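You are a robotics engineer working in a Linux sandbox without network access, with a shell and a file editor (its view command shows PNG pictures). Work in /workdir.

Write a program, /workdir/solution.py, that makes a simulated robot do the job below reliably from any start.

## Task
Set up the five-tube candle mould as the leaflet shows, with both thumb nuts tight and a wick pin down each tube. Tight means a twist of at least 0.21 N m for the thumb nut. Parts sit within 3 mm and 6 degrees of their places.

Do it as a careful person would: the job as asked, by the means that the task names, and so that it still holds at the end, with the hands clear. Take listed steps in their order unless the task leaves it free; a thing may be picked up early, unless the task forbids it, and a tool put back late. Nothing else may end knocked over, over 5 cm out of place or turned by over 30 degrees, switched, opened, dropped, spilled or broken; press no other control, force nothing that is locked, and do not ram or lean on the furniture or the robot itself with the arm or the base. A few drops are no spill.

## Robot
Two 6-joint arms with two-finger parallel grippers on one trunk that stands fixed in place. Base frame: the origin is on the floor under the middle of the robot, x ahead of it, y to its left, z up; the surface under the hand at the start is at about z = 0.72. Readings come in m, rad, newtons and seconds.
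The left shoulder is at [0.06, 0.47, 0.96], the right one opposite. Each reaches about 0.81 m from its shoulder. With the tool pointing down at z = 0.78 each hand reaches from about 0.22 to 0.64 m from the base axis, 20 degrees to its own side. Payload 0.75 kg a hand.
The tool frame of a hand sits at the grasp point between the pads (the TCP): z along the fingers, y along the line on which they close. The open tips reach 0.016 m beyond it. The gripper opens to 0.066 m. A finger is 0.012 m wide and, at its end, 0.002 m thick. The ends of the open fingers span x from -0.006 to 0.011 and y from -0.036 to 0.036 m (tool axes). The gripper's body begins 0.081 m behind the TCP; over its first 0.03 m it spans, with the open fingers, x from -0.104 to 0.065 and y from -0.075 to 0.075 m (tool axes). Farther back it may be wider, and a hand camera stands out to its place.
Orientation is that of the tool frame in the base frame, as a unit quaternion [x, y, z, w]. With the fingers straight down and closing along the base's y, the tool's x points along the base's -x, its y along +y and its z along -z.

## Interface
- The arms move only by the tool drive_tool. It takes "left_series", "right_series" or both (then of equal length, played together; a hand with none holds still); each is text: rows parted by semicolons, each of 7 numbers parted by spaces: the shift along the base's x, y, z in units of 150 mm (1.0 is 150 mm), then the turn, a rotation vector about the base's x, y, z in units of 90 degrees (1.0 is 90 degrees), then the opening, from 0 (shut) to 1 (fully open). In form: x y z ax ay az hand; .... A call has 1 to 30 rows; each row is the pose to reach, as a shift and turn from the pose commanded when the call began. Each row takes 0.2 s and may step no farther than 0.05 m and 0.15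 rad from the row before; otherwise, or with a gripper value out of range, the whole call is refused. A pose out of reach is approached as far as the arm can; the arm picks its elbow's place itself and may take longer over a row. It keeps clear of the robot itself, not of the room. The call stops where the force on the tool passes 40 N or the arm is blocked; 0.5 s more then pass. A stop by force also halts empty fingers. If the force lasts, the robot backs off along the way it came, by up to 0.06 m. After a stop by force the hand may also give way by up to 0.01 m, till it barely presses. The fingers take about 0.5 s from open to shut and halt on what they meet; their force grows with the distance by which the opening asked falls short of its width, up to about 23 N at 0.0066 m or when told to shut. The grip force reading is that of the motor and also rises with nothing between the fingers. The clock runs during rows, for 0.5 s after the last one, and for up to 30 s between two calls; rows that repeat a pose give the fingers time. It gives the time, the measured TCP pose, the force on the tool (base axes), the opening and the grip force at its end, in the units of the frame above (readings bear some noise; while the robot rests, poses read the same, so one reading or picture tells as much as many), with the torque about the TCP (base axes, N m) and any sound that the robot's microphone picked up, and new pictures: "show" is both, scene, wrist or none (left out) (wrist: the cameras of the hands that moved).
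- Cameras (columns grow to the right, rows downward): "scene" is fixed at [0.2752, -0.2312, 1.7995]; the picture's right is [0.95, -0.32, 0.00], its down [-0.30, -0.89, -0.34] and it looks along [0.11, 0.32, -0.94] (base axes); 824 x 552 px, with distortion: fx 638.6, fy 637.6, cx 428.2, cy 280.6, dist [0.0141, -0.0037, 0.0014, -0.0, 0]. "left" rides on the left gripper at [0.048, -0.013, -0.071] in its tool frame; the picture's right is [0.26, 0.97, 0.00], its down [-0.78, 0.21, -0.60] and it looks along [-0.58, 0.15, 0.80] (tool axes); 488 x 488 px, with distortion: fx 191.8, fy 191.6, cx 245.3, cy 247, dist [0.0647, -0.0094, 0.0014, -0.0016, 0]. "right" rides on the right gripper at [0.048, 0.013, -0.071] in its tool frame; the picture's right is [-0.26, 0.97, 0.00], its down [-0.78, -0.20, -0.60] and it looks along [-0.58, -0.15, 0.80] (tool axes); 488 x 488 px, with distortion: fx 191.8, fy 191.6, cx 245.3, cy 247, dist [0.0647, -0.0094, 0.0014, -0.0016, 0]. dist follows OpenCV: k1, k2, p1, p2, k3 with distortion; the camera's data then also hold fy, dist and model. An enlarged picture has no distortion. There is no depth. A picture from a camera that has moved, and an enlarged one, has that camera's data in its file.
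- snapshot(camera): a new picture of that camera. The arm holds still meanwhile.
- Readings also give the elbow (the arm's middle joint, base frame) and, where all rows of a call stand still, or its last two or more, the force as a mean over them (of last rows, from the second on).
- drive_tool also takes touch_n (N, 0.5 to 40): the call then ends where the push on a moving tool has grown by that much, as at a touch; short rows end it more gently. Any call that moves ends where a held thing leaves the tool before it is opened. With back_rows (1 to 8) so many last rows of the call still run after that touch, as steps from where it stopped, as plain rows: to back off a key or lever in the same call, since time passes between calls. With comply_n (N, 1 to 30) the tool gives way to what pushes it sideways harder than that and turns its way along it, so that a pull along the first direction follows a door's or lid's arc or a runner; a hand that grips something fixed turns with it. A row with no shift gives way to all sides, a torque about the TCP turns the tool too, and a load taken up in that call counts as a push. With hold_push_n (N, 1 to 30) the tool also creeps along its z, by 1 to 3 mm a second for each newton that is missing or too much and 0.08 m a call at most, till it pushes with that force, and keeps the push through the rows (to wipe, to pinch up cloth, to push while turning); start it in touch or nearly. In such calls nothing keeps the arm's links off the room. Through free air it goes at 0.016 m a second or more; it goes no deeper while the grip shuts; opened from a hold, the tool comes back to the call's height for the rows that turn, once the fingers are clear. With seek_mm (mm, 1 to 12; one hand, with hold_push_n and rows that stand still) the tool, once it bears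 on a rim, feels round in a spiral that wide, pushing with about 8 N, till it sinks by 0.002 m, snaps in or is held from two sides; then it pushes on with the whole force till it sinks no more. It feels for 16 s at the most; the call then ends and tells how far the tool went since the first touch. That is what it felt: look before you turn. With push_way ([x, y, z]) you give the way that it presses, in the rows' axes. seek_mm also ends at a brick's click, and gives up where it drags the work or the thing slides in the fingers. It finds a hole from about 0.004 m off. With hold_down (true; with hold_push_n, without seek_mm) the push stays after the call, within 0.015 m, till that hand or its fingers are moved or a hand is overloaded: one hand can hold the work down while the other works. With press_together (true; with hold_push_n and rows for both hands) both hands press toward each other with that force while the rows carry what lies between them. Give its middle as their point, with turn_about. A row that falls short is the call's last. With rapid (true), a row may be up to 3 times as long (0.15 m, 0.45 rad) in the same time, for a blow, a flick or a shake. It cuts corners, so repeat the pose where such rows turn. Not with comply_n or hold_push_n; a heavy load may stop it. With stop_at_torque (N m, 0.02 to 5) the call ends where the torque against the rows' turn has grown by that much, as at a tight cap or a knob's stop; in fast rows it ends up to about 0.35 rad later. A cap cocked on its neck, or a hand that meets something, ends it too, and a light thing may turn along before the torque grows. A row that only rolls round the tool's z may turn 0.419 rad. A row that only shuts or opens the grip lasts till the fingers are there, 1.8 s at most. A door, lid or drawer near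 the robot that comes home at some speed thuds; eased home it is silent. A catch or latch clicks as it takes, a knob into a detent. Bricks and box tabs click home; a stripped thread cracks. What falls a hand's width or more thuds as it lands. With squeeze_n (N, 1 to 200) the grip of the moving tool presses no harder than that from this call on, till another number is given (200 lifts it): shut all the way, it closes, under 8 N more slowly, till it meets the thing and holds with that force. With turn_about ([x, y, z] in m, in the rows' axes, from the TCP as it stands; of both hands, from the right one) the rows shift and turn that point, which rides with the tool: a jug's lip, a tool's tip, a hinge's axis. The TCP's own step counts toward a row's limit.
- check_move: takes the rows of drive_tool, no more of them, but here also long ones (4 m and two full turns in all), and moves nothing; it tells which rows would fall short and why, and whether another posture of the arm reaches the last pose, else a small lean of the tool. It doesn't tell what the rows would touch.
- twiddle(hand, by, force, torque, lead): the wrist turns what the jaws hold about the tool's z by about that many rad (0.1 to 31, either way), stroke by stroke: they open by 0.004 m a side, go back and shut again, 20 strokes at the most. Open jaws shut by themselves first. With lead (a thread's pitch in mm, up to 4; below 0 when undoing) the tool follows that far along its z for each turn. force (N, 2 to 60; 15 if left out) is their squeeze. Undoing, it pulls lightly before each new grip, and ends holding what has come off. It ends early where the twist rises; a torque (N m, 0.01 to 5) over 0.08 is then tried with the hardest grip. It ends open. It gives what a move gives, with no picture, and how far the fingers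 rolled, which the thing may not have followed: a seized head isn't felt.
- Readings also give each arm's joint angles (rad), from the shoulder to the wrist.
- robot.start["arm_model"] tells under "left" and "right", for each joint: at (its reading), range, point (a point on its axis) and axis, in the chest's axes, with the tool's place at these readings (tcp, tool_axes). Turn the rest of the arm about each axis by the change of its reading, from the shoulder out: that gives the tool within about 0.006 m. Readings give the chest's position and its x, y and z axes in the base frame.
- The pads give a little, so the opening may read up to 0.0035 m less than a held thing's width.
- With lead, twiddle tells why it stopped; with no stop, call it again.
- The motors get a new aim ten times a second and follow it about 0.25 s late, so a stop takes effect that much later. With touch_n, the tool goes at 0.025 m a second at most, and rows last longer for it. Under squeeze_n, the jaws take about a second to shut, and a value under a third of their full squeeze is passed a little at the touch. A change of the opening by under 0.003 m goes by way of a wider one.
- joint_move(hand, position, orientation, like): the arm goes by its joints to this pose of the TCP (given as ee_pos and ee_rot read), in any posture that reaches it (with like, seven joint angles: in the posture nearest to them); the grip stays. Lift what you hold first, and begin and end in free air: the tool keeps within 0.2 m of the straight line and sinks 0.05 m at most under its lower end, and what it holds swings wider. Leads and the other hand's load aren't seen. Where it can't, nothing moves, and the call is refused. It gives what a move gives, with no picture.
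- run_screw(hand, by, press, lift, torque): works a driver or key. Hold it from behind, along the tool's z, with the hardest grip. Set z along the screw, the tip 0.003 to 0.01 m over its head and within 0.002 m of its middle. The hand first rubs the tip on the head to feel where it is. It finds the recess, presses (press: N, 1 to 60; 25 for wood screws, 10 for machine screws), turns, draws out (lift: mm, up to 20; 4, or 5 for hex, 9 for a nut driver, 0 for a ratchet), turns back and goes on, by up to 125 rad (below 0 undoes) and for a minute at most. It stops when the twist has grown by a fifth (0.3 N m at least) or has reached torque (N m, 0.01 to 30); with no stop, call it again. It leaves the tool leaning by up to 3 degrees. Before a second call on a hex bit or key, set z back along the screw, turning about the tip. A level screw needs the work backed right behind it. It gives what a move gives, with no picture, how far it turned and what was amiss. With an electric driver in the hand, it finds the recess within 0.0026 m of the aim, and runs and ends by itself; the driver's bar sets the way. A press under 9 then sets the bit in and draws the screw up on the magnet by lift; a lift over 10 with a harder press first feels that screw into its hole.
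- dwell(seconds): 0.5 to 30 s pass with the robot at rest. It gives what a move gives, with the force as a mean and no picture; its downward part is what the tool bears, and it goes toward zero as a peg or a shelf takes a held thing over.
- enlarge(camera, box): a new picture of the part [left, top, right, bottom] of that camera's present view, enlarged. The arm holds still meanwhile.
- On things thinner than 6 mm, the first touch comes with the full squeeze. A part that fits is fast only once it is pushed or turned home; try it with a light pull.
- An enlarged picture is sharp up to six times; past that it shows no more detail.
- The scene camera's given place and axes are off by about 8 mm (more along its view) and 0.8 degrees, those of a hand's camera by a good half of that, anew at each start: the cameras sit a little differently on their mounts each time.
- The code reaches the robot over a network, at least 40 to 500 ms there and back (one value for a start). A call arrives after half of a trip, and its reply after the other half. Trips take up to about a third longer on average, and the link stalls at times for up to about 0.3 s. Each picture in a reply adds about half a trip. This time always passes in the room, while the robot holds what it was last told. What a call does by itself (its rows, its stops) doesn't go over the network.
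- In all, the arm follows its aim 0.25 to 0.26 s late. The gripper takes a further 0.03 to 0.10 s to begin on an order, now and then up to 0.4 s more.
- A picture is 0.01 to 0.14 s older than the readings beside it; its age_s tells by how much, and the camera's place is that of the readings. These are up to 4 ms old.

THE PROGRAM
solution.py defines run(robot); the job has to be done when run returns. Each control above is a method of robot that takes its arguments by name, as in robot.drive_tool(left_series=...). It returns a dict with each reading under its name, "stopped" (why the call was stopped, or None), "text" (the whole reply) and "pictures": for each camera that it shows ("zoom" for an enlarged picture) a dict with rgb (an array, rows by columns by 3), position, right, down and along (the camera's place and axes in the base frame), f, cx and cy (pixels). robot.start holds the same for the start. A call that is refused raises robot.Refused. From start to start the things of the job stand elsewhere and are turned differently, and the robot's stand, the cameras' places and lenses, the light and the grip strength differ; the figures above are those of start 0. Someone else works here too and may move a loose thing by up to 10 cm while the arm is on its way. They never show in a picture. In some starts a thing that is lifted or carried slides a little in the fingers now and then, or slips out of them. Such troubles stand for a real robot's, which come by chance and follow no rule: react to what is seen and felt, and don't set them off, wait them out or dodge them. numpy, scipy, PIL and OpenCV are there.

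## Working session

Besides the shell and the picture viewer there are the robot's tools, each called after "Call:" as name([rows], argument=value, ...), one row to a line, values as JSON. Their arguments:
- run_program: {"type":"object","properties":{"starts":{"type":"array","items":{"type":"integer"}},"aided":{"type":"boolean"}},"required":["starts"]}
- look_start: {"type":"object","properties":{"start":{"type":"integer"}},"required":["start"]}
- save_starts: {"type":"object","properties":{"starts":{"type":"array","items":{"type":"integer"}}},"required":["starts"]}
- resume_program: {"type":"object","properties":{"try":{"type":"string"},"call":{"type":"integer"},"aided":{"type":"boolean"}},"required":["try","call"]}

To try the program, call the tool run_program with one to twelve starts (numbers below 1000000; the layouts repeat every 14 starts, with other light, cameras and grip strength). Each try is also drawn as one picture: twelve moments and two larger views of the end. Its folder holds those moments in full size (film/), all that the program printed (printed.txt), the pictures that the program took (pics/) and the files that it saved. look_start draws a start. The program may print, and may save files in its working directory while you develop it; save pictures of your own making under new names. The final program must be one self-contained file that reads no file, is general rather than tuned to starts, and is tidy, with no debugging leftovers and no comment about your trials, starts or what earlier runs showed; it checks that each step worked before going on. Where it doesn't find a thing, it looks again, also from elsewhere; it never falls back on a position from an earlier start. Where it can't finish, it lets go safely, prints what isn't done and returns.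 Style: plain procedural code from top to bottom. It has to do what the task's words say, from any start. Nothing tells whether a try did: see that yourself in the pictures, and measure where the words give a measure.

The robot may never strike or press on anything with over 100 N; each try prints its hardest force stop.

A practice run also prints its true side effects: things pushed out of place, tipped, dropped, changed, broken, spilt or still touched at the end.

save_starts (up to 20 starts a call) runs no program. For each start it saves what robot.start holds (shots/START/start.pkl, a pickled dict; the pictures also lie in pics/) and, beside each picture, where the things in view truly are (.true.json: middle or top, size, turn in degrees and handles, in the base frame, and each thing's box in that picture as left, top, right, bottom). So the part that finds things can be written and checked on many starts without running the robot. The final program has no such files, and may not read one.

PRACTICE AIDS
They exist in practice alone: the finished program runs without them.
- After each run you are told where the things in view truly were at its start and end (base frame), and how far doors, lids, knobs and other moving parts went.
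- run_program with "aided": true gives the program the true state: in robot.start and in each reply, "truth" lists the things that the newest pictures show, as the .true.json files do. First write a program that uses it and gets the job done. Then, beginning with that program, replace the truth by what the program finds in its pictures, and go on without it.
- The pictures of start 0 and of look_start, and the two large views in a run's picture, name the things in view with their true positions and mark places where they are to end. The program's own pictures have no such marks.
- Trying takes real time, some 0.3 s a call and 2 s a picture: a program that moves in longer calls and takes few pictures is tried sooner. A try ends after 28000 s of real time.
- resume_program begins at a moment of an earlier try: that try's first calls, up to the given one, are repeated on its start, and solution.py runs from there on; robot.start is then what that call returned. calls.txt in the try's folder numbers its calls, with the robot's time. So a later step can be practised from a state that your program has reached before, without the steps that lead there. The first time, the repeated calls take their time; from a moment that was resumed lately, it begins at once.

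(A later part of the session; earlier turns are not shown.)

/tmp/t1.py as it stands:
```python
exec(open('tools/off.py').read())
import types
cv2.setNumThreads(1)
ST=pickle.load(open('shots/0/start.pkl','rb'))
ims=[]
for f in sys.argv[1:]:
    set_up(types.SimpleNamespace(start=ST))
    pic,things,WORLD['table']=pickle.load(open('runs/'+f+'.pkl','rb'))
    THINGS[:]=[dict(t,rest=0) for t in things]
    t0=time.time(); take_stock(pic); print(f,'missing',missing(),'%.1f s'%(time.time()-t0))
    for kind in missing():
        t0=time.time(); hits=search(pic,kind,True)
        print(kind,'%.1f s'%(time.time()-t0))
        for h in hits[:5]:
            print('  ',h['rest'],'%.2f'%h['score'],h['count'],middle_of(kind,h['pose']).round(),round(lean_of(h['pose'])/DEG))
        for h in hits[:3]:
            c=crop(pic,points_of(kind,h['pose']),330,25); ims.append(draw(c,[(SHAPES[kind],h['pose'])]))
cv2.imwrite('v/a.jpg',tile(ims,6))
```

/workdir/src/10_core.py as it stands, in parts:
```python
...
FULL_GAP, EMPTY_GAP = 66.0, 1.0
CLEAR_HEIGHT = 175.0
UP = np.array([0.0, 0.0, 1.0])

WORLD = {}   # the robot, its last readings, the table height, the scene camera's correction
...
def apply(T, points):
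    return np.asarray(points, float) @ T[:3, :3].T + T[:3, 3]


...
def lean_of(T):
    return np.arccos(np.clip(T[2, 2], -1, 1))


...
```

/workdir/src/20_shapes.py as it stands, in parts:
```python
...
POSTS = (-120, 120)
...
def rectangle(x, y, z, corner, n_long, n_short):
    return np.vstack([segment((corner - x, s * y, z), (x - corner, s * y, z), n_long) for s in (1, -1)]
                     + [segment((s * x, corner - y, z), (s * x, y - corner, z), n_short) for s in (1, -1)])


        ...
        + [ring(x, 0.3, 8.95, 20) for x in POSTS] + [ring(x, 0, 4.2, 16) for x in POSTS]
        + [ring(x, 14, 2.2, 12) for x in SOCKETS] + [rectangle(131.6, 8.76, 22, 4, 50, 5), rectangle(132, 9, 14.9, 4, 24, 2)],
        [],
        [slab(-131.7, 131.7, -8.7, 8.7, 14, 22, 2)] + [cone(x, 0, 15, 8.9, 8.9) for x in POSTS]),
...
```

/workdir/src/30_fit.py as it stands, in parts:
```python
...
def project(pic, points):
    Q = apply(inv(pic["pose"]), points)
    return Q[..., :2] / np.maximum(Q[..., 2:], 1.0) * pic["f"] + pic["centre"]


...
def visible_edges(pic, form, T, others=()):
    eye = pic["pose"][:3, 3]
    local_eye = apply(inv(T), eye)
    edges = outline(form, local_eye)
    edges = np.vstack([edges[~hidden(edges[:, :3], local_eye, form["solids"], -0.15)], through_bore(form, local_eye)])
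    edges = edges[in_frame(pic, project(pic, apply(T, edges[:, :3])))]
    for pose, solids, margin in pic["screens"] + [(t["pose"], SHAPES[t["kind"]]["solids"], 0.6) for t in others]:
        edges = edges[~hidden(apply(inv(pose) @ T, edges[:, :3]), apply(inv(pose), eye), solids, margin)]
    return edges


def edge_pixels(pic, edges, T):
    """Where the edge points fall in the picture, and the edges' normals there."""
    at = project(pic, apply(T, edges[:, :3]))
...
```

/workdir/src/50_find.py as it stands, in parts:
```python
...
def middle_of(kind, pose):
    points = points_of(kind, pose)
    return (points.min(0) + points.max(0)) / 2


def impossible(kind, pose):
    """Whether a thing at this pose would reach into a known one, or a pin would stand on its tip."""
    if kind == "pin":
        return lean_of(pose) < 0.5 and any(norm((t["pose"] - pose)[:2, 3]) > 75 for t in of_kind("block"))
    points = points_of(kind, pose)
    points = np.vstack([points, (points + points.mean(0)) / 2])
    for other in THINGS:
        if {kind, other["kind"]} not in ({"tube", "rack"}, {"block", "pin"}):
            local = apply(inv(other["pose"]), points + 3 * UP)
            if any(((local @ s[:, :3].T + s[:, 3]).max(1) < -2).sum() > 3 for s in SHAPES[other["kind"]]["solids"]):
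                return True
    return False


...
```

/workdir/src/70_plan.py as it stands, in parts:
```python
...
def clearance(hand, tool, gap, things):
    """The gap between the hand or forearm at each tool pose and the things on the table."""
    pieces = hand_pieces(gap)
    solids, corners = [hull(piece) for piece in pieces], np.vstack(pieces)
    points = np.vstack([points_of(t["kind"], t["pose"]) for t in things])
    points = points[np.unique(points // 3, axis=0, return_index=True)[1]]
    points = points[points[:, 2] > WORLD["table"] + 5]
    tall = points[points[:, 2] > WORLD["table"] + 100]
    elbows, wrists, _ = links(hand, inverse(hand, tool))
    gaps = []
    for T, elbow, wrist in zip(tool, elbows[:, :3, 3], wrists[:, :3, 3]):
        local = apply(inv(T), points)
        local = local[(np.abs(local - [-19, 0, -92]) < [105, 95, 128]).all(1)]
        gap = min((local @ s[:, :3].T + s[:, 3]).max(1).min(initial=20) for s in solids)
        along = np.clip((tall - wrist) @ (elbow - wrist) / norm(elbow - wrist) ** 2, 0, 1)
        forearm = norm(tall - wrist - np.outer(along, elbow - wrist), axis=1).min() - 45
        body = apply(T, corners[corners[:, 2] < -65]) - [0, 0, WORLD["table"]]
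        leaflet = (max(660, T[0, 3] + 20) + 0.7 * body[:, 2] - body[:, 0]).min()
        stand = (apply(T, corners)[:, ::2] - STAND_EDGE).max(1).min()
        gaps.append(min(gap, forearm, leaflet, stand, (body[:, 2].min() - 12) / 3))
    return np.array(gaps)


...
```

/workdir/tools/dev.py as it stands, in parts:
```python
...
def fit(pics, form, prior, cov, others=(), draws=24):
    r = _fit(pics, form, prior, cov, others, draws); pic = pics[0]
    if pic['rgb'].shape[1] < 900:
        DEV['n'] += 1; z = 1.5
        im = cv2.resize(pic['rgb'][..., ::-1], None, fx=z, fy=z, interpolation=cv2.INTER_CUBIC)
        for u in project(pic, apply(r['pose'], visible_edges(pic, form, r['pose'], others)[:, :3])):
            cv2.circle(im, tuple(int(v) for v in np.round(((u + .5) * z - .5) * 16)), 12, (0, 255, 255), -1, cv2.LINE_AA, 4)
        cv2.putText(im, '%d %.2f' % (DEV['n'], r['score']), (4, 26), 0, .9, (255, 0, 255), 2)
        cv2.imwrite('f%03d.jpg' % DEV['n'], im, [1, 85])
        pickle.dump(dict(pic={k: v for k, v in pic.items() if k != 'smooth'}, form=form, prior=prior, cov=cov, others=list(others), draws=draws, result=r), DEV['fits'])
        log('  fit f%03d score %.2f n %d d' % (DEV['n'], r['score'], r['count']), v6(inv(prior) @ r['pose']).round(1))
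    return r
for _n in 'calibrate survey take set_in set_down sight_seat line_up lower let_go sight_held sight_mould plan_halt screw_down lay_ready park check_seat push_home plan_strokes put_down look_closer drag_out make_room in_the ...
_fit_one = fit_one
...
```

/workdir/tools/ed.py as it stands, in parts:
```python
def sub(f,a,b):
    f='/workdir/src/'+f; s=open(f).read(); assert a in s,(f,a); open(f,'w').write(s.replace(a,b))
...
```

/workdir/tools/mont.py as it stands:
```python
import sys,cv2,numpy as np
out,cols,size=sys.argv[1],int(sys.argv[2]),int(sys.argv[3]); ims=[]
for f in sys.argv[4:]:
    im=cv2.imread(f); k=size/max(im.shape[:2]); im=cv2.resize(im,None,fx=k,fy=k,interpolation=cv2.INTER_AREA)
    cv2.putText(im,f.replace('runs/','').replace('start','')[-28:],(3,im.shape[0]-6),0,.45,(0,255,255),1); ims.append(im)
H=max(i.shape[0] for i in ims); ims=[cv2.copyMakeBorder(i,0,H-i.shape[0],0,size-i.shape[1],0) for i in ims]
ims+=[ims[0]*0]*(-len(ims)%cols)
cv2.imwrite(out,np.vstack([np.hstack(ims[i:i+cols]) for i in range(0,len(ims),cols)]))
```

Call:
run_program(starts=[42,43,44,45,46,47,48,49], aided=true)

```text
start 42: the program ran to its end; ended at 293 s after 126 calls; force stops 0; side effects: none; picture: runs/019_start42/film.png
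truly, at the start (base frame, m): mould base middle [0.51, 0.097, 0.794], turned -89.0 degrees; tip seal middle [0.51, 0.387, 0.735], turned 94.0 degrees; mould tube middle [0.714, 0.343, 0.76], turned -38.0 degrees; wick pin middle [0.524, -0.13, 0.785], turned -73.0 degrees; tip seal middle [0.25, 0.338, 0.735], turned 48.0 degrees; mould tube middle [0.699, 0.148, 0.76], turned 11.0 degrees; wick pin middle [0.539, -0.178, 0.785], turned -73.0 degrees; tip seal middle [0.521, 0.505, 0.735], turned -43.0 degrees; mould tube middle [0.383, 0.104, 0.76], turned 86.0 degrees; wick pin middle [0.554, -0.226, 0.785], turned -73.0 degrees; tip seal middle [0.696, 0.512, 0.735], turned 121.0 degrees; mould tube middle [0.421, 0.162, 0.76], turned -114.0 degrees; wick pin middle [0.579, -0.139, 0.785], turned -73.0 degrees; tip seal middle [0.315, 0.288, 0.735], turned -57.0 degrees; mould tube middle [0.392, 0.255, 0.76], turned 150.0 degrees; wick pin middle [0.594, -0.187, 0.785], turned -73.0 degrees
truly, at the end (base frame, m): mould base middle [0.51, 0.097, 0.794], turned -89.0 degrees; tip seal middle [0.51, 0.387, 0.735], turned 94.0 degrees; mould tube middle [0.269, 0.0, 0.732], turned -70.0 degrees; wick pin middle [0.524, -0.13, 0.785], turned -73.0 degrees; tip seal middle [0.25, 0.338, 0.735], turned 48.0 degrees; mould tube middle [0.699, 0.148, 0.76], turned 11.0 degrees; wick pin middle [0.539, -0.178, 0.785], turned -73.0 degrees; tip seal middle [0.521, 0.505, 0.735], turned -43.0 degrees; mould tube middle [0.383, 0.104, 0.76], turned 86.0 degrees; wick pin middle [0.554, -0.226, 0.785], turned -73.0 degrees; tip seal middle [0.696, 0.512, 0.735], turned 121.0 degrees; mould tube middle [0.421, 0.162, 0.76], turned -114.0 degrees; wick pin middle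 [0.579, -0.139, 0.785], turned -73.0 degrees; tip seal middle [0.315, 0.288, 0.735], turned -57.0 degrees; mould tube middle [0.392, 0.255, 0.76], turned 150.0 degrees; wick pin middle [0.594, -0.187, 0.785], turned -73.0 degrees
no topple TypeError('cannot unpack non-iterable NoneType object')
topple tube 70
fallen tube@[816. -85. 740.] 1
Setback no hand gets at the fallen tube
fallen tube@[838. -80. 730.] 1
Setback no hand gets at the fallen tube
missing [] ['tube@[816. -84. 740.]']
real 414 cpu 96 sim 289

start 43: the program ran to its end; ended at 632 s after 252 calls; force stops 0; side effects: none; picture: runs/019_start43/film.png
truly, at the start (base frame, m): mould base middle [0.341, 0.014, 0.794], turned -98.0 degrees; tip seal middle [0.43, 0.258, 0.735], turned -178.0 degrees; mould tube middle [0.392, 0.485, 0.76], turned -25.0 degrees; wick pin middle [0.442, -0.114, 0.785], turned -79.0 degrees; tip seal middle [0.464, 0.339, 0.735], turned 92.0 degrees; mould tube middle [0.467, 0.075, 0.76], turned -100.0 degrees; wick pin middle [0.452, -0.163, 0.785], turned -79.0 degrees; tip seal middle [0.666, 0.383, 0.735], turned -15.0 degrees; mould tube middle [0.285, 0.289, 0.76], turned 0.0 degrees; tip seal middle [0.246, 0.15, 0.735], turned 163.0 degrees; mould tube middle [0.498, 0.475, 0.76], turned 56.0 degrees; wick pin middle [0.496, -0.13, 0.785], turned -79.0 degrees; tip seal middle [0.459, 0.198, 0.735], turned -1.0 degrees; mould tube middle [0.366, 0.375, 0.76], turned 149.0 degrees; wick pin middle [0.505, -0.179, 0.785], turned -79.0 degrees; pouring trough middle [0.54, 0.117, 0.731], turned -88.0 degrees
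truly, at the end (base frame, m): mould base middle [0.341, 0.014, 0.794], turned -98.0 degrees; tip seal middle [0.43, 0.258, 0.735], turned -178.0 degrees; mould tube middle [0.392, 0.485, 0.76], turned -25.0 degrees; wick pin middle [0.241, 0.178, 0.724], turned -90.0 degrees; tip seal middle [0.464, 0.339, 0.735], turned 92.0 degrees; mould tube middle [0.467, 0.075, 0.76], turned -100.0 degrees; wick pin middle [0.451, -0.163, 0.785], turned -79.0 degrees; tip seal middle [0.666, 0.383, 0.735], turned -15.0 degrees; mould tube middle [0.285, 0.289, 0.76], turned 0.0 degrees; wick pin middle [0.461, -0.212, 0.785], turned -79.0 degrees; tip seal middle [0.246, 0.15, 0.735], turned 163.0 degrees; mould tube middle [0.498, 0.475, 0.76], turned 56.0 degrees; wick pin middle [0.496, -0.13, 0.785], turned -79.0 degrees; tip seal middle [0.267, -0.232, 0.735], turned 89.0 degrees; mould tube middle [0.366, 0.375, 0.76], turned 149.0 degrees; wick pin middle [0.505, -0.179, 0.785], turned -79.0 degrees
topple pin 70
fallen pin@[180. 169. 743.] 1
Setback the pin is not where it was
fallen pin@[181. 167. 743.] 1
Setback the pin is not where it was
topple seal 90
fallen seal@[224.  18. 733.] 1
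Setback the hands can't pass the fallen seal on
fallen seal@[224.  18. 733.] 1
stood seal@[ 267. -234.  711.]
fallen pin@[183. 164. 739.] 1
Setback the pin is not where it was
missing [] ['pin@[183. 164. 740.]']
real 731 cpu 243 sim 628

start 44: the program ran to its end; ended at 570 s after 238 calls; force stops 0; side effects: none; picture: runs/019_start44/film.png
truly, at the start (base frame, m): mould base middle [0.278, 0.247, 0.794], turned -65.0 degrees; tip seal middle [0.295, 0.446, 0.735], turned 103.0 degrees; mould tube middle [0.239, 0.441, 0.76], turned 149.0 degrees; wick pin middle [0.548, -0.108, 0.785], turned -103.0 degrees; tip seal middle [0.457, 0.431, 0.735], turned -123.0 degrees; mould tube middle [0.421, 0.177, 0.76], turned 15.0 degrees; wick pin middle [0.537, -0.157, 0.785], turned -103.0 degrees; tip seal middle [0.367, 0.006, 0.735], turned -11.0 degrees; mould tube middle [0.721, 0.376, 0.76], turned 177.0 degrees; wick pin middle [0.526, -0.206, 0.785], turned -103.0 degrees; tip seal middle [0.626, 0.15, 0.735], turned -8.0 degrees; mould tube middle [0.425, 0.367, 0.76], turned 27.0 degrees; wick pin middle [0.591, -0.144, 0.785], turned -103.0 degrees; tip seal middle [0.488, 0.525, 0.735], turned -126.0 degrees; mould tube middle [0.41, 0.308, 0.76], turned 13.0 degrees; wick pin middle [0.58, -0.192, 0.785], turned -103.0 degrees
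truly, at the end (base frame, m): mould base middle [0.278, 0.247, 0.794], turned -65.0 degrees; tip seal middle [0.295, 0.446, 0.735], turned 103.0 degrees; mould tube middle [0.239, 0.441, 0.76], turned 149.0 degrees; wick pin middle [0.548, -0.108, 0.785], turned -103.0 degrees; tip seal middle [0.457, 0.431, 0.735], turned -123.0 degrees; mould tube middle [0.421, 0.177, 0.76], turned 15.0 degrees; wick pin middle [0.537, -0.157, 0.785], turned -103.0 degrees; tip seal middle [0.367, 0.006, 0.735], turned -11.0 degrees; mould tube middle [0.721, 0.376, 0.76], turned 177.0 degrees; wick pin middle [0.526, -0.206, 0.785], turned -103.0 degrees; tip seal middle [0.626, 0.15, 0.735], turned -8.0 degrees; mould tube middle [0.302, -0.084, 0.732], turned -25.0 degrees; wick pin middle [0.591, -0.144, 0.785], turned -103.0 degrees; tip seal middle [0.488, 0.525, 0.735], turned -126.0 degrees; mould tube middle [0.41, 0.308, 0.76], turned 13.0 degrees; wick pin middle [0.58, -0.192, 0.785], turned -103.0 degrees
topple tube 70
fallen tube@[698. -56. 761.] 1
Setback no hand gets at the fallen tube
fallen tube@[714. -53. 779.] 1
Setback no hand gets at the fallen tube
topple nut 80
fallen tube@[712. -52. 771.] 1
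Setback no hand gets at the fallen tube
fallen tube@[718. -52. 777.] 1
Setback no hand gets at the fallen tube
missing [] ['tube@[715. -47. 776.]', 'tube@[483. 146. 759.]', 'nut@[ 746. -115.  728.]']
real 564 cpu 103 sim 562

start 45: the program ran to its end; ended at 321 s after 145 calls; force stops 0; side effects: none; picture: runs/019_start45/film.png
truly, at the start (base frame, m): mould base middle [0.438, -0.042, 0.794], turned -92.0 degrees; tip seal middle [0.472, 0.287, 0.735], turned -177.0 degrees; mould tube middle [0.297, 0.032, 0.76], turned -34.0 degrees; wick pin middle [0.496, -0.253, 0.785], turned -59.0 degrees; tip seal middle [0.24, 0.032, 0.735], turned -28.0 degrees; mould tube middle [0.449, 0.211, 0.76], turned 138.0 degrees; wick pin middle [0.522, -0.296, 0.785], turned -59.0 degrees; tip seal middle [0.259, 0.117, 0.735], turned 75.0 degrees; mould tube middle [0.685, 0.277, 0.76], turned -177.0 degrees; wick pin middle [0.547, -0.339, 0.785], turned -59.0 degrees; tip seal middle [0.653, 0.36, 0.735], turned 20.0 degrees; mould tube middle [0.538, 0.216, 0.764], turned -37.0 degrees; wick pin middle [0.552, -0.249, 0.785], turned -59.0 degrees; tip seal middle [0.395, 0.331, 0.735], turned 113.0 degrees; mould tube middle [0.465, 0.358, 0.76], turned 135.0 degrees; wick pin middle [0.578, -0.292, 0.785], turned -59.0 degrees
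truly, at the end (base frame, m): mould base middle [0.438, -0.042, 0.794], turned -92.0 degrees; tip seal middle [0.472, 0.287, 0.735], turned -177.0 degrees; mould tube middle [0.297, 0.032, 0.76], turned -34.0 degrees; wick pin middle [0.496, -0.253, 0.785], turned -59.0 degrees; tip seal middle [0.24, 0.032, 0.735], turned -28.0 degrees; mould tube middle [0.449, 0.211, 0.76], turned 138.0 degrees; wick pin middle [0.522, -0.296, 0.785], turned -59.0 degrees; tip seal middle [0.259, 0.117, 0.735], turned 75.0 degrees; mould tube middle [0.685, 0.277, 0.76], turned -177.0 degrees; wick pin middle [0.547, -0.339, 0.785], turned -59.0 degrees; tip seal middle [0.284, -0.209, 0.735], turned 38.0 degrees; mould tube middle [0.538, 0.216, 0.764], turned -37.0 degrees; wick pin middle [0.552, -0.249, 0.785], turned -59.0 degrees; tip seal middle [0.395, 0.331, 0.735], turned 113.0 degrees; mould tube middle [0.465, 0.358, 0.76], turned 135.0 degrees; wick pin middle [0.578, -0.292, 0.785], turned -59.0 degrees
topple seal 90
fallen seal@[304. 154. 733.] 1
stood seal@[ 282. -209.  719.]
no topple TypeError('cannot unpack non-iterable NoneType object')
missing [] []
real 394 cpu 81 sim 314

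start 46: the program ran to its end; ended at 496 s after 215 calls; force stops 0; side effects: none; picture: runs/019_start46/film.png
truly, at the start (base frame, m): mould base middle [0.342, 0.101, 0.794], turned 120.0 degrees; tip seal middle [0.679, 0.368, 0.735], turned 83.0 degrees; mould tube middle [0.375, 0.284, 0.76], turned -39.0 degrees; wick pin middle [0.468, -0.195, 0.785], turned -75.0 degrees; tip seal middle [0.429, 0.451, 0.735], turned 73.0 degrees; mould tube middle [0.482, 0.241, 0.76], turned -53.0 degrees; wick pin middle [0.481, -0.243, 0.785], turned -75.0 degrees; tip seal middle [0.362, 0.356, 0.735], turned -170.0 degrees; mould tube middle [0.534, 0.426, 0.76], turned -101.0 degrees; wick pin middle [0.495, -0.291, 0.785], turned -75.0 degrees; tip seal middle [0.285, 0.385, 0.735], turned 118.0 degrees; mould tube middle [0.447, 0.321, 0.76], turned 92.0 degrees; wick pin middle [0.523, -0.206, 0.785], turned -75.0 degrees; tip seal middle [0.414, 0.393, 0.735], turned 56.0 degrees; mould tube middle [0.473, 0.39, 0.76], turned -159.0 degrees; wick pin middle [0.536, -0.254, 0.785], turned -75.0 degrees
truly, at the end (base frame, m): mould base middle [0.342, 0.101, 0.794], turned 120.0 degrees; tip seal middle [0.679, 0.368, 0.735], turned 83.0 degrees; mould tube middle [0.375, 0.284, 0.76], turned -39.0 degrees; wick pin middle [0.468, -0.195, 0.785], turned -75.0 degrees; tip seal middle [0.429, 0.451, 0.735], turned 73.0 degrees; mould tube middle [0.482, 0.241, 0.76], turned -53.0 degrees; wick pin middle [0.481, -0.243, 0.785], turned -75.0 degrees; tip seal middle [0.362, 0.356, 0.735], turned -170.0 degrees; mould tube middle [0.583, 0.024, 0.732], turned -150.0 degrees; wick pin middle [0.495, -0.291, 0.785], turned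 -75.0 degrees; tip seal middle [0.285, 0.385, 0.735], turned 118.0 degrees; mould tube middle [0.447, 0.321, 0.76], turned 92.0 degrees; wick pin middle [0.523, -0.206, 0.785], turned -75.0 degrees; tip seal middle [0.414, 0.393, 0.735], turned 56.0 degrees; mould tube middle [0.473, 0.39, 0.76], turned -159.0 degrees; wick pin middle [0.536, -0.254, 0.785], turned -75.0 degrees
topple bar 60
fallen bar@[265. -39. 748.] 1
Setback the bar is not where it was
fallen bar@[232. -35. 727.] 1
stood bar@[ 376. -353.  720.]
topple tube 70
fallen tube@[ 749. -112.  768.] 1
Setback no hand gets at the fallen tube
fallen tube@[ 748. -110.  776.] 1
Setback no hand gets at the fallen tube
missing [] ['tube@[ 748. -110.  775.]']
real 567 cpu 106 sim 488

start 47: the program ran to its end; ended at 496 s after 258 calls; force stops 0; side effects: tm pin0 is still touched; picture: runs/019_start47/film.png
truly, at the start (base frame, m): mould base middle [0.335, -0.095, 0.794], turned -69.0 degrees; tip seal middle [0.43, 0.35, 0.735], turned -95.0 degrees; mould tube middle [0.494, 0.143, 0.76], turned 75.0 degrees; wick pin middle [0.512, -0.127, 0.785], turned -90.0 degrees; tip seal middle [0.409, 0.114, 0.735], turned -33.0 degrees; mould tube middle [0.453, 0.207, 0.76], turned 156.0 degrees; wick pin middle [0.512, -0.177, 0.785], turned -90.0 degrees; tip seal middle [0.614, 0.48, 0.735], turned 118.0 degrees; mould tube middle [0.474, 0.027, 0.76], turned -13.0 degrees; wick pin middle [0.512, -0.227, 0.785], turned -90.0 degrees; tip seal middle [0.477, 0.082, 0.735], turned 144.0 degrees; mould tube middle [0.398, 0.521, 0.76], turned 117.0 degrees; wick pin middle [0.562, -0.152, 0.785], turned -90.0 degrees; tip seal middle [0.461, 0.468, 0.735], turned -132.0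 degrees; mould tube middle [0.523, 0.293, 0.76], turned 158.0 degrees; wick pin middle [0.562, -0.202, 0.785], turned -90.0 degrees
truly, at the end (base frame, m): mould base middle [0.335, -0.095, 0.794], turned -69.0 degrees; tip seal middle [0.43, 0.35, 0.735], turned -95.0 degrees; mould tube middle [0.494, 0.143, 0.76], turned 75.0 degrees; wick pin middle [0.262, -0.399, 0.969], turned 168.0 degrees; tip seal middle [0.409, 0.114, 0.735], turned -33.0 degrees; mould tube middle [0.453, 0.207, 0.76], turned 156.0 degrees; wick pin middle [0.512, -0.177, 0.785], turned -90.0 degrees; tip seal middle [0.26, 0.159, 0.733], turned 128.0 degrees; mould tube middle [0.474, 0.027, 0.76], turned -13.0 degrees; wick pin middle [0.512, -0.227, 0.785], turned -90.0 degrees; tip seal middle [0.477, 0.082, 0.735], turned 144.0 degrees; mould tube middle [0.398, 0.521, 0.76], turned 117.0 degrees; wick pin middle [0.562, -0.152, 0.785], turned -90.0 degrees; tip seal middle [0.461, 0.468, 0.735], turned -132.0 degrees; mould tube middle [0.523, 0.293, 0.76], turned 158.0 degrees; wick pin middle [0.562, -0.202, 0.785], turned -90.0 degrees
topple pin 50
fallen pin@[296. 285. 722.] 1
Setback the pin does not go back into its hole
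Setback the pin does not go back into its hole
topple seal 90
Setback the pin does not go back into its hole
Setback the pin does not go back into its hole
missing ['seal'] []
real 570 cpu 73 sim 492

start 48: the program ran to its end; ended at 645 s after 267 calls; force stops 0; side effects: none; picture: runs/019_start48/film.png
truly, at the start (base frame, m): mould base middle [0.454, 0.072, 0.794], turned -93.0 degrees; tip seal middle [0.328, 0.092, 0.735], turned -3.0 degrees; mould tube middle [0.432, 0.475, 0.76], turned 9.0 degrees; wick pin middle [0.577, -0.145, 0.785], turned -110.0 degrees; tip seal middle [0.462, 0.322, 0.735], turned 121.0 degrees; mould tube middle [0.46, 0.387, 0.76], turned -73.0 degrees; wick pin middle [0.56, -0.192, 0.785], turned -110.0 degrees; tip seal middle [0.297, 0.186, 0.735], turned 107.0 degrees; mould tube middle [0.369, -0.029, 0.76], turned -162.0 degrees; wick pin middle [0.543, -0.239, 0.785], turned -110.0 degrees; tip seal middle [0.343, 0.34, 0.735], turned 21.0 degrees; mould tube middle [0.655, 0.282, 0.76], turned 90.0 degrees; wick pin middle [0.616, -0.186, 0.785], turned -110.0 degrees; tip seal middle [0.396, 0.268, 0.735], turned 55.0 degrees; mould tube middle [0.322, 0.237, 0.76], turned -127.0 degrees; wick pin middle [0.599, -0.233, 0.785], turned -110.0 degrees
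truly, at the end (base frame, m): mould base middle [0.454, 0.072, 0.794], turned -93.0 degrees; tip seal middle [0.328, 0.092, 0.735], turned -3.0 degrees; mould tube middle [0.432, 0.475, 0.76], turned 9.0 degrees; wick pin middle [0.577, -0.145, 0.785], turned -110.0 degrees; tip seal middle [0.462, 0.322, 0.735], turned 121.0 degrees; mould tube middle [0.46, 0.387, 0.76], turned -73.0 degrees; wick pin middle [0.56, -0.192, 0.785], turned -110.0 degrees; tip seal middle [0.297, 0.186, 0.735], turned 107.0 degrees; mould tube middle [0.312, -0.152, 0.732], turned 0.0 degrees; wick pin middle [0.543, -0.239, 0.785], turned -110.0 degrees; tip seal middle [0.343, 0.34, 0.735], turned 21.0 degrees; mould tube middle [0.655, 0.282, 0.76], turned 90.0 degrees; wick pin middle [0.616, -0.186, 0.785], turned -110.0 degrees; tip seal middle [0.396, 0.268, 0.735], turned 55.0 degrees; mould tube middle [0.322, 0.237, 0.76], turned -127.0 degrees; wick pin middle [0.599, -0.233, 0.785], turned -110.0 degrees
topple tube 70
fallen tube@[832. -33. 733.] 1
Setback the tube is not where it was
fallen tube@[ 715. -119.  768.] 1
Setback no hand gets at the fallen tube
topple nut 80
fallen tube@[ 715. -115.  776.] 1
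Setback no hand gets at the fallen tube
fallen tube@[ 712. -118.  771.] 1
Setback no hand gets at the fallen tube
missing ['nut'] ['tube@[ 712. -118.  772.]']
real 607 cpu 119 sim 643

start 49: the program ran to its end; ended at 487 s after 245 calls; force stops 0; side effects: none; picture: runs/019_start49/film.png
truly, at the start (base frame, m): mould base middle [0.333, -0.079, 0.794], turned -60.0 degrees; tip seal middle [0.307, 0.254, 0.735], turned 48.0 degrees; mould tube middle [0.606, 0.334, 0.76], turned -163.0 degrees; wick pin middle [0.499, -0.219, 0.785], turned -97.0 degrees; tip seal middle [0.265, 0.336, 0.735], turned -6.0 degrees; mould tube middle [0.423, 0.113, 0.76], turned -15.0 degrees; wick pin middle [0.493, -0.268, 0.785], turned -97.0 degrees; tip seal middle [0.341, 0.109, 0.735], turned 95.0 degrees; mould tube middle [0.554, 0.386, 0.76], turned 88.0 degrees; wick pin middle [0.486, -0.318, 0.785], turned -97.0 degrees; tip seal middle [0.467, 0.294, 0.735], turned -28.0 degrees; mould tube middle [0.455, 0.188, 0.76], turned -174.0 degrees; wick pin middle [0.545, -0.25, 0.785], turned -97.0 degrees; tip seal middle [0.238, 0.142, 0.735], turned 179.0 degrees; mould tube middle [0.391, 0.23, 0.76], turned -125.0 degrees; wick pin middle [0.539, -0.299, 0.785], turned -97.0 degrees
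truly, at the end (base frame, m): mould base middle [0.333, -0.079, 0.794], turned -60.0 degrees; tip seal middle [0.307, 0.254, 0.735], turned 48.0 degrees; mould tube middle [0.606, 0.334, 0.76], turned -163.0 degrees; wick pin middle [0.499, -0.219, 0.785], turned -97.0 degrees; tip seal middle [0.265, 0.336, 0.735], turned -6.0 degrees; mould tube middle [0.423, 0.113, 0.76], turned -15.0 degrees; wick pin middle [0.493, -0.268, 0.785], turned -97.0 degrees; tip seal middle [0.341, 0.109, 0.735], turned 95.0 degrees; mould tube middle [0.554, 0.386, 0.76], turned 88.0 degrees; wick pin middle [0.486, -0.318, 0.785], turned -97.0 degrees; tip seal middle [0.447, 0.006, 0.735], turned -152.0 degrees; mould tube middle [0.455, 0.188, 0.76], turned -174.0 degrees; wick pin middle [0.545, -0.25, 0.785], turned -97.0 degrees; tip seal middle [0.238, 0.142, 0.735], turned 179.0 degrees; mould tube middle [0.391, 0.23, 0.76], turned -125.0 degrees; wick pin middle [0.539, -0.299, 0.785], turned -97.0 degrees
topple seal 90
fallen seal@[253. 195. 733.] 1
stood seal@[451.   1. 720.]
topple bar 70
fallen bar@[ 296. -234.  733.] 1
Setback the bar is not where it was
fallen bar@[ 264. -265.  730.] 1
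stood bar@[366. 375. 719.]
missing [] []
real 563 cpu 116 sim 483
```

```bash
cd /workdir; cat tools/lg.sh; for s in 42 46 43; do echo == $s; grep -v "  \. " runs/019_start$s/log.txt | sed -n '/topple [a-z]* [0-9]/,$p' | grep -v "park\|TRUE\|THING\|line_up\|sight_held" | cut -c1-150 | head -38; done
```

```text
#!/bin/bash
# lg.sh run [from to]: log without moves, or with moves for a range of calls
f=/workdir/runs/$1/log.txt
if [ -n "$2" ]; then awk -v a=$2 -v b=$3 '$1>=a && $1<=b' $f | sed 's/  */ /g' | cut -c1-170; else grep -v '  \. \|>park\|>sight\|>line_up\|>lower\|>let_go' $f | sed 's/  */ /g' | cut -c1-130; fi
== 42
  60  123.4 PRINT topple tube 70
  60  123.4 >take left tube@[723. 336. 722.] [718.2 337.3 794.7]/44
  64  168.3     fit f022 score 0.63 n 127 d [ 0.1  0.2 -1.2 -0.2 -0.   0. ]
  66  170.4     fit f023 score 0.61 n 149 d [-0.2 -0.2  0.2 -0.  -0.   0. ]
  72  179.1       fit f024 score 0.65 n 124 d [ 0.1  0.4 -0.9 -0.1 -1.5 -0. ]
  77  193.6 >survey
  89  201.1   >find_mould {}
  89  201.1   STOCK gone new missing ['tube']
  89  201.1   SET ba0.76/533
  89  201.1   >seat_fit {} tube -80 [25]
  89  201.1   <seat_fit {score=0.18}
  89  201.1   >seat_fit {} tube -40 [25]
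  89  201.1   <seat_fit {score=0.19}
  89  201.1   >seat_fit {} tube 0 [25]
  89  201.1   <seat_fit {score=0.20}
  89  201.1   >seat_fit {} tube 40 [25]
  89  201.1   <seat_fit {score=0.22}
  89  201.1   >seat_fit {} tube 80 [25]
  89  201.1   <seat_fit {score=0.22}
  89  201.1   >look_closer [ 797.97 -131.74  752.09] 84.80
  91  221.0       fit f025 score 0.21 n 136 d [-1.3  0.3  0.  -0.1  0.1  0. ]
  91  221.0       fit f026 score 0.29 n 151 d [ 0.6 -1.7 -0.8 -0.1 -0.   0. ]
  91  221.0       fit f027 score 0.27 n 150 d [ 0.8 -2.3 -0.4  0.   0.1  0. ]
  91  221.0       fit f028 score 0.11 n 117 d [-0.4 -0.2 -0.2  0.  -0.   0. ]
  91  221.0       fit f029 score 0.62 n 151 d [ 1.  -3.7  0.2 -3.   3.2  0. ]
  91  221.0       fit f030 score 0.69 n 150 d [-6.3  1.2 -1.  -2.7  3.5 -0. ]
  91  221.0       fit f031 score 0.09 n 108 d [-0.8 -6.8  0.1 -3.8  0.3  0. ]
  91  221.0       fit f032 score 0.17 n 147 d [-43.7  -4.8  -7.4  -4.7   2.3   0. ]
  91  221.0       fit f033 score 0.00 n 45 d [0. 0. 0. 0. 0. 0.]
  91  221.0       fit f034 score 0.13 n 117 d [-14.6   1.6  -2.5   0.1   0.9   0. ]
  91  221.0     >seat_fit {} tube -80 [25]
  91  221.0         fit f035 score 0.00 n 0 d [ 0. -0.  0.  0.  0.  0.]
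  91  221.0         fit f036 score 0.00 n 0 d [ 0. -0.  0.  0.  0.  0.]
  91  221.0         fit f037 score 0.00 n 0 d [ 0. -0.  0.  0.  0.  0.]
  91  221.0         fit f038 score 0.00 n 0 d [ 0. -0.  0.  0.  0.  0.]
  91  221.0         fit f039 score 0.00 n 0 d [ 0. -0.  0.  0.  0.  0.]
  91  221.0     <seat_fit {score=0.00}
  91  221.0     >seat_fit {} tube -40 [25]
== 46
  59  139.7 PRINT topple bar 60
  59  139.7 >take left bar@[607.  65. 720.] [601.5  64.7 746.4]/33
  62  175.6     fit f022 score 0.82 n 176 d [-0.5  0.4 -0.   0.1 -0.1  0.1]
  64  178.1     fit f023 score 0.79 n 226 d [0.2 0.1 0.2 0.1 0.  0.1]
  72  188.7       fit f024 score 0.79 n 175 d [-0.5  0.1 -0.1  0.3 -0.2  0.1]
  77  203.1 >survey
  87  209.4   >find_mould {}
  87  209.4   STOCK gone new missing ['bar']
  87  209.4   SET ba0.67/535
  87  209.4   >seat_fit {} bar 0 [25]
  87  209.4   <seat_fit {score=0.13}
  87  209.4   >look_closer [240.94 -34.98 729.5 ] 177.00
  89  229.9       fit f025 score 0.28 n 309 d [-1.3 -4.5  0.9 -0.  -0.  -0.9]
  89  229.9       fit f026 score 0.44 n 191 d [ 0.2 -1.7  1.5 -3.4  0.7 -1.4]
  89  229.9       fit f027 score 0.62 n 188 d [-16.   -9.3   3.   -5.1   0.9  -2.4]
  89  229.9       fit f028 score 0.71 n 188 d [-0.6 -2.1  1.5 -6.   1.1 -0.2]
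  89  229.9       fit f029 score 0.31 n 324 d [-1.1  0.6 -0.7  1.7  1.   0.5]
  89  229.9       fit f030 score 0.78 n 326 d [-22.1  18.3  -8.6   7.   -0.1  15.3]
  89  229.9       fit f031 score 0.28 n 230 d [-1.3 -3.4  2.1 -0.6 -1.2 -1. ]
  89  229.9       fit f032 score 0.31 n 234 d [ 13.5   3.2  -5.6   0.2 -13.8   0.4]
  89  229.9       fit f033 score 0.29 n 214 d [-0.3  2.8 -1.2 -0.5 -0.3  0.9]
  89  229.9       fit f034 score 0.34 n 229 d [26.2 13.1 -8.5 -1.4 -0.4  0.9]
  89  229.9     >seat_fit {} bar 0 [25]
  89  229.9         fit f035 score 0.00 n 0 d [0. 0. 0. 0. 0. 0.]
  89  229.9         fit f036 score 0.00 n 0 d [0. 0. 0. 0. 0. 0.]
  89  229.9         fit f037 score 0.00 n 0 d [0. 0. 0. 0. 0. 0.]
  89  229.9         fit f038 score 0.00 n 0 d [0. 0. 0. 0. 0. 0.]
  89  229.9         fit f039 score 0.00 n 0 d [0. 0. 0. 0. 0. 0.]
  89  229.9         fit f040 score 0.00 n 0 d [0. 0. 0. 0. 0. 0.]
  89  229.9         fit f041 score 0.00 n 0 d [0. 0. 0. 0. 0. 0.]
  89  229.9         fit f042 score 0.00 n 0 d [0. 0. 0. 0. 0. 0.]
  89  229.9         fit f043 score 0.00 n 0 d [0. 0. 0. 0. 0. 0.]
  89  229.9         fit f044 score 0.00 n 0 d [0. 0. 0. 0. 0. 0.]
  89  229.9     <seat_fit {score=0.00}
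  89  229.9     STOCK gone new bar@[265. -39. 748.]/97 missing []
  89  229.9 PRINT fallen bar@[265. -39. 748.] 1
  89  229.9 >stand_up bar@[265. -39. 748.]
  89  229.9   >locate bar@[265. -39. 748.]
== 43
  56  119.6 PRINT topple pin 70
  56  119.6 >take left pin@[ 443. -118.  725.] [ 439.  -112.9  849.5]/46
  59  142.1     fit f022 score 0.63 n 98 d [ 1.8 -0.4  0.5  0.4 -0.3  0. ]
  61  144.1     fit f023 score 0.59 n 98 d [ 0.4 -0.7  0.2 -0.1 -0.1 -0. ]
  69  156.0       fit f024 score 0.71 n 114 d [-0.8  2.   1.3  1.   0.6  0. ]
  74  169.7 >survey
  83  176.7   >find_mould {}
  83  176.7   STOCK gone new missing ['pin']
  83  176.7   SET ba0.66/512
  83  176.7   >seat_fit {} pin -80 [25]
  83  176.7   <seat_fit {score=0.31}
  83  176.7   >seat_fit {} pin -40 [25]
  83  176.7   <seat_fit {score=0.12}
  83  176.7   >seat_fit {} pin 0 [25]
  83  176.7   <seat_fit {score=0.14}
  83  176.7   >seat_fit {} pin 40 [25]
  83  176.7   <seat_fit {score=0.15}
  83  176.7   >seat_fit {} pin 80 [25]
  83  176.7   <seat_fit {score=0.13}
  83  176.7   >look_closer [242.1  177.63 719.99] 106.00
  85  194.5       fit f025 score 0.59 n 141 d [-0.2 -1.1 -0.1 -0.1  0.1  0. ]
  85  194.5       fit f026 score 0.11 n 154 d [-0.4 -0.3 -0.6 -0.3 -0.2  0. ]
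  85  194.5       fit f027 score 0.00 n 123 d [0. 0. 0. 0. 0. 0.]
  85  194.5       fit f028 score 0.34 n 150 d [-1.7 -6.8 -1.6 -3.6  1.1  0.2]
  85  194.5       fit f029 score 0.46 n 161 d [-19.8  -4.6   0.5  -2.5  10.7   0.1]
  85  194.5       fit f030 score 0.00 n 46 d [-0.  0. -0.  0.  0.  0.]
  85  194.5       fit f031 score 0.00 n 36 d [ 0.  0.  0.  0. -0. -0.]
  85  194.5       fit f032 score 0.01 n 62 d [ 0.4 -1.2 -0.  -0.2 -0.   0. ]
  85  194.5       fit f033 score 0.01 n 70 d [ 1.5 -1.1 -0.1 -0.  -0.1  0. ]
  85  194.5       fit f034 score 0.06 n 135 d [ 0.   0.8 -0.8  0.8  0.2 -0. ]
  85  194.5       fit f035 score 0.35 n 161 d [  2.6  19.6 -14.2   3.3  25.1  -0.3]
  85  194.5     >seat_fit {} pin -80 [25]
  85  194.5         fit f036 score 0.00 n 0 d [ 0.  0.  0.  0.  0. -0.]
  85  194.5         fit f037 score 0.00 n 0 d [ 0.  0.  0.  0.  0. -0.]
  85  194.5         fit f038 score 0.00 n 0 d [ 0.  0.  0.  0.  0. -0.]
  85  194.5         fit f039 score 0.00 n 0 d [ 0.  0.  0.  0.  0. -0.]
  85  194.5         fit f040 score 0.00 n 0 d [ 0.  0.  0.  0.  0. -0.]
  85  194.5         fit f041 score 0.00 n 0 d [ 0.  0.  0.  0.  0. -0.]
```

```bash
cd /workdir && sed -i "s/ lower_pin seat_fit'/ lower_pin'/; s/    if pic\['rgb'\].shape\[1\] < 900:/    if pic['rgb'].shape[1] < 900 and r['count'] > 11:/" tools/dev.py; for s in 46 43 49; do echo == $s; grep -v "  \. " runs/019_start$s/log.txt | grep -A14 -m2 ">locate \(bar\|pin\)" | grep -v "park\|line_up\|seat_fit\|SET\|find_mould" | cut -c1-130 | head -14; done; R=runs/019_start; python3 tools/mont.py v/a.jpg 4 480 ${R}42/f030.jpg ${R}46/f028.jpg ${R}46/f030.jpg ${R}43/f025.jpg
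```

```text
== 46
  89  229.9   >locate bar@[265. -39. 748.]
  91  237.6       fit f045 score 0.78 n 326 d [-1.1 -0.4  0.4  7.8 -2.1  0.4]
  93  240.6       fit f046 score 0.20 n 170 d [-0.6  1.1  0.4  0.2  0.1 -1.3]
  93  240.6 PRINT Setback the bar is not where it was
  93  240.6 >survey
 102  244.8   STOCK gone new missing ['bar']
 102  244.8   >look_closer [240.94 -35.13 729.55] 177.00
--
 104  265.2   >locate bar@[232. -35. 727.]
 106  273.2       fit f067 score 0.76 n 282 d [-0.8  1.4 -1.3  6.1 -0.   0.9]
 108  276.3       fit f068 score 0.50 n 195 d [ 0.1  0.2  0.   0.   0.1 -0.5]
 108  276.3   >plan_pass bar@[230. -36. 729.]
 108  276.3   <plan_pass {cost=10.78 hand=right spot=[ 375.  -355.   720.5]/0}
 108  276.3   >take left bar@[230. -36. 729.] [252.3  43.3 743.8]/22
== 43
  87  200.8   >locate pin@[180. 169. 743.]
  89  207.6       fit f147 score 0.44 n 161 d [-1.6 -5.2 -0.3 -2.4  0.1  0.1]
  91  210.2       fit f148 score 0.38 n 161 d [14.7 -1.2  2.8 -0.3 -5.6  0. ]
  91  210.2 PRINT Setback the pin is not where it was
  91  210.2 >survey
  99  213.2   STOCK gone new missing ['pin']
--
 101  231.5   >locate pin@[181. 167. 743.]
 103  237.9       fit f210 score 0.44 n 161 d [-0.2 -4.  -0.3 -2.1 -0.7  0.1]
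 105  240.5       fit f211 score 0.37 n 161 d [12.5 -0.6  1.6 -0.2 -5.   0. ]
 105  240.5 PRINT Setback the pin is not where it was
 105  240.5 PRINT topple seal 90
 105  240.5 >take left seal@[460. 196. 720.] [451.4 194.4 742.8]/40
 108  249.2     fit f212 score 0.64 n 135 d [-1.1 -0.5  0.1  0.  -0.1 -0. ]
== 49
 170  360.2   >locate bar@[ 296. -234.  733.]
 172  366.9       fit f098 score 0.79 n 324 d [ 6.9 -3.6 -2.9  9.8 -0.4  2.7]
 174  369.1       fit f099 score 0.25 n 194 d [ 1.3  6.1  1.1  0.2  0.2 -2.9]
 174  369.1 PRINT Setback the bar is not where it was
 174  369.1 >survey
 183  372.4   STOCK gone new missing ['bar']
 183  372.4   >look_closer [ 277.94 -258.53  727.82] 177.00
--
 187  393.1   >locate bar@[ 264. -265.  730.]
 189  398.9       fit f146 score 0.75 n 187 d [-0.  -0.9  1.4 -4.1 -0.1 -0.7]
 191  401.3       fit f147 score 0.50 n 195 d [ 1.8 -1.6 -0.6  0.6  0.   0.5]
 191  401.3   >plan_pass bar@[ 264. -263.  728.]
 191  401.3   <plan_pass {cost=2.92 hand=left spot=[365.  375.  719.8]/0}
 191  401.3   >take right bar@[ 264. -263.  728.] [ 297.4 -316.   743.7]/16
```

View /workdir/v/a.jpg

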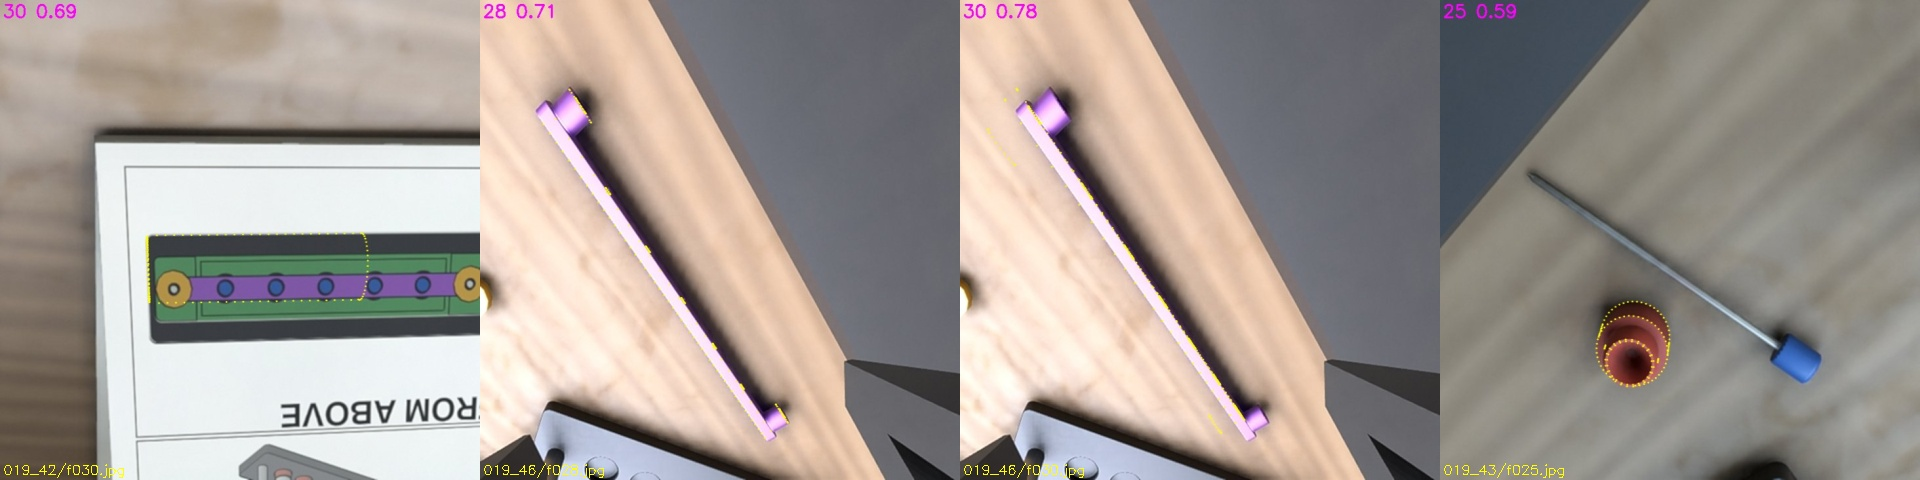

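```bash
cd /workdir && cat > /tmp/e.py <<'EOF'
exec(open('tools/ed.py').read())
sub('30_fit.py','''margin)]
    return edges
''','''margin)]
    if lean_of(T) > 1:  # seen edge-on, a ring's many points would outvote the rest
        cell = 2.5 * pic["f"] / norm(local_eye)
        edges = edges[np.unique(project(pic, apply(T, edges[:, :3])) // cell, axis=0, return_index=True)[1]]
    return edges
''')
sub('20_shapes.py','''rectangle(132, 9, 14.9, 4, 24, 2)],
        [],''','''rectangle(132, 9, 14.9, 4, 24, 2)],
        [(x, 1, 13, 8.95, 4) for x in POSTS],''')
sub('50_find.py','''    """Whether a thing at this pose would reach into a known one, or a pin would stand on its tip."""
''','''    """Whether a thing at this pose would reach into a known one, lie on the leaflet, or be a pin standing on its tip."""
    if lean_of(pose) > 1 and middle_of(kind, pose)[0] > LEAFLET_X:
        return True
''')
sub('10_core.py','CLEAR_HEIGHT = 175.0\n','CLEAR_HEIGHT = 175.0\nLEAFLET_X = 660.0  # the leaflet leans at the far side of the table, from here on\n')
sub('70_plan.py','max(660, T[0, 3] + 20)','max(LEAFLET_X, T[0, 3] + 20)')
EOF
python3 /tmp/e.py; grep -n "fingertips(" src/*.py; python3 /tmp/t1.py 019_start42/o0089 019_start44/$(ls runs/019_start44 | grep o0.*pkl | sed -n 2p | cut -c1-5) 019_start46/$(ls runs/019_start46 | grep o0.*pkl | tail -1 | cut -c1-5) 019_start48/$(ls runs/019_start48 | grep o0.*pkl | tail -1 | cut -c1-5)
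```

```text
src/20_shapes.py:131:def fingertips(gap):
src/60_calibrate.py:79:                tips = fingertips(finger_gap(hand))
019_start42/o0089 missing ['tube'] 1.8 s
tube 6.4 s
   1 0.63 71 [273.   0. 734.] 90
   0 0.22 151 [513. 174. 789.] 3
   0 0.22 151 [513. 134. 789.] 2
   0 0.20 150 [513.  94. 789.] 2
   0 0.19 151 [514.  55. 789.] 3
019_start44/o0089 missing ['tube'] 1.8 s
tube 6.4 s
   1 0.47 72 [301. -86. 732.] 90
   0 0.23 158 [310. 171. 788.] 2
   0 0.22 159 [294. 207. 788.] 2
   0 0.19 157 [278. 243. 788.] 2
   0 0.18 154 [262. 280. 788.] 2
019_start46/o0214 missing [] 1.2 s
019_start48/o0229 missing ['nut'] 1.5 s
nut 1.3 s
   1 0.26 69 [241.  80. 728.] 180
   0 0.21 108 [448. -45. 863.] 0
   0 0.18 107 [457. 193. 863.] 0
```

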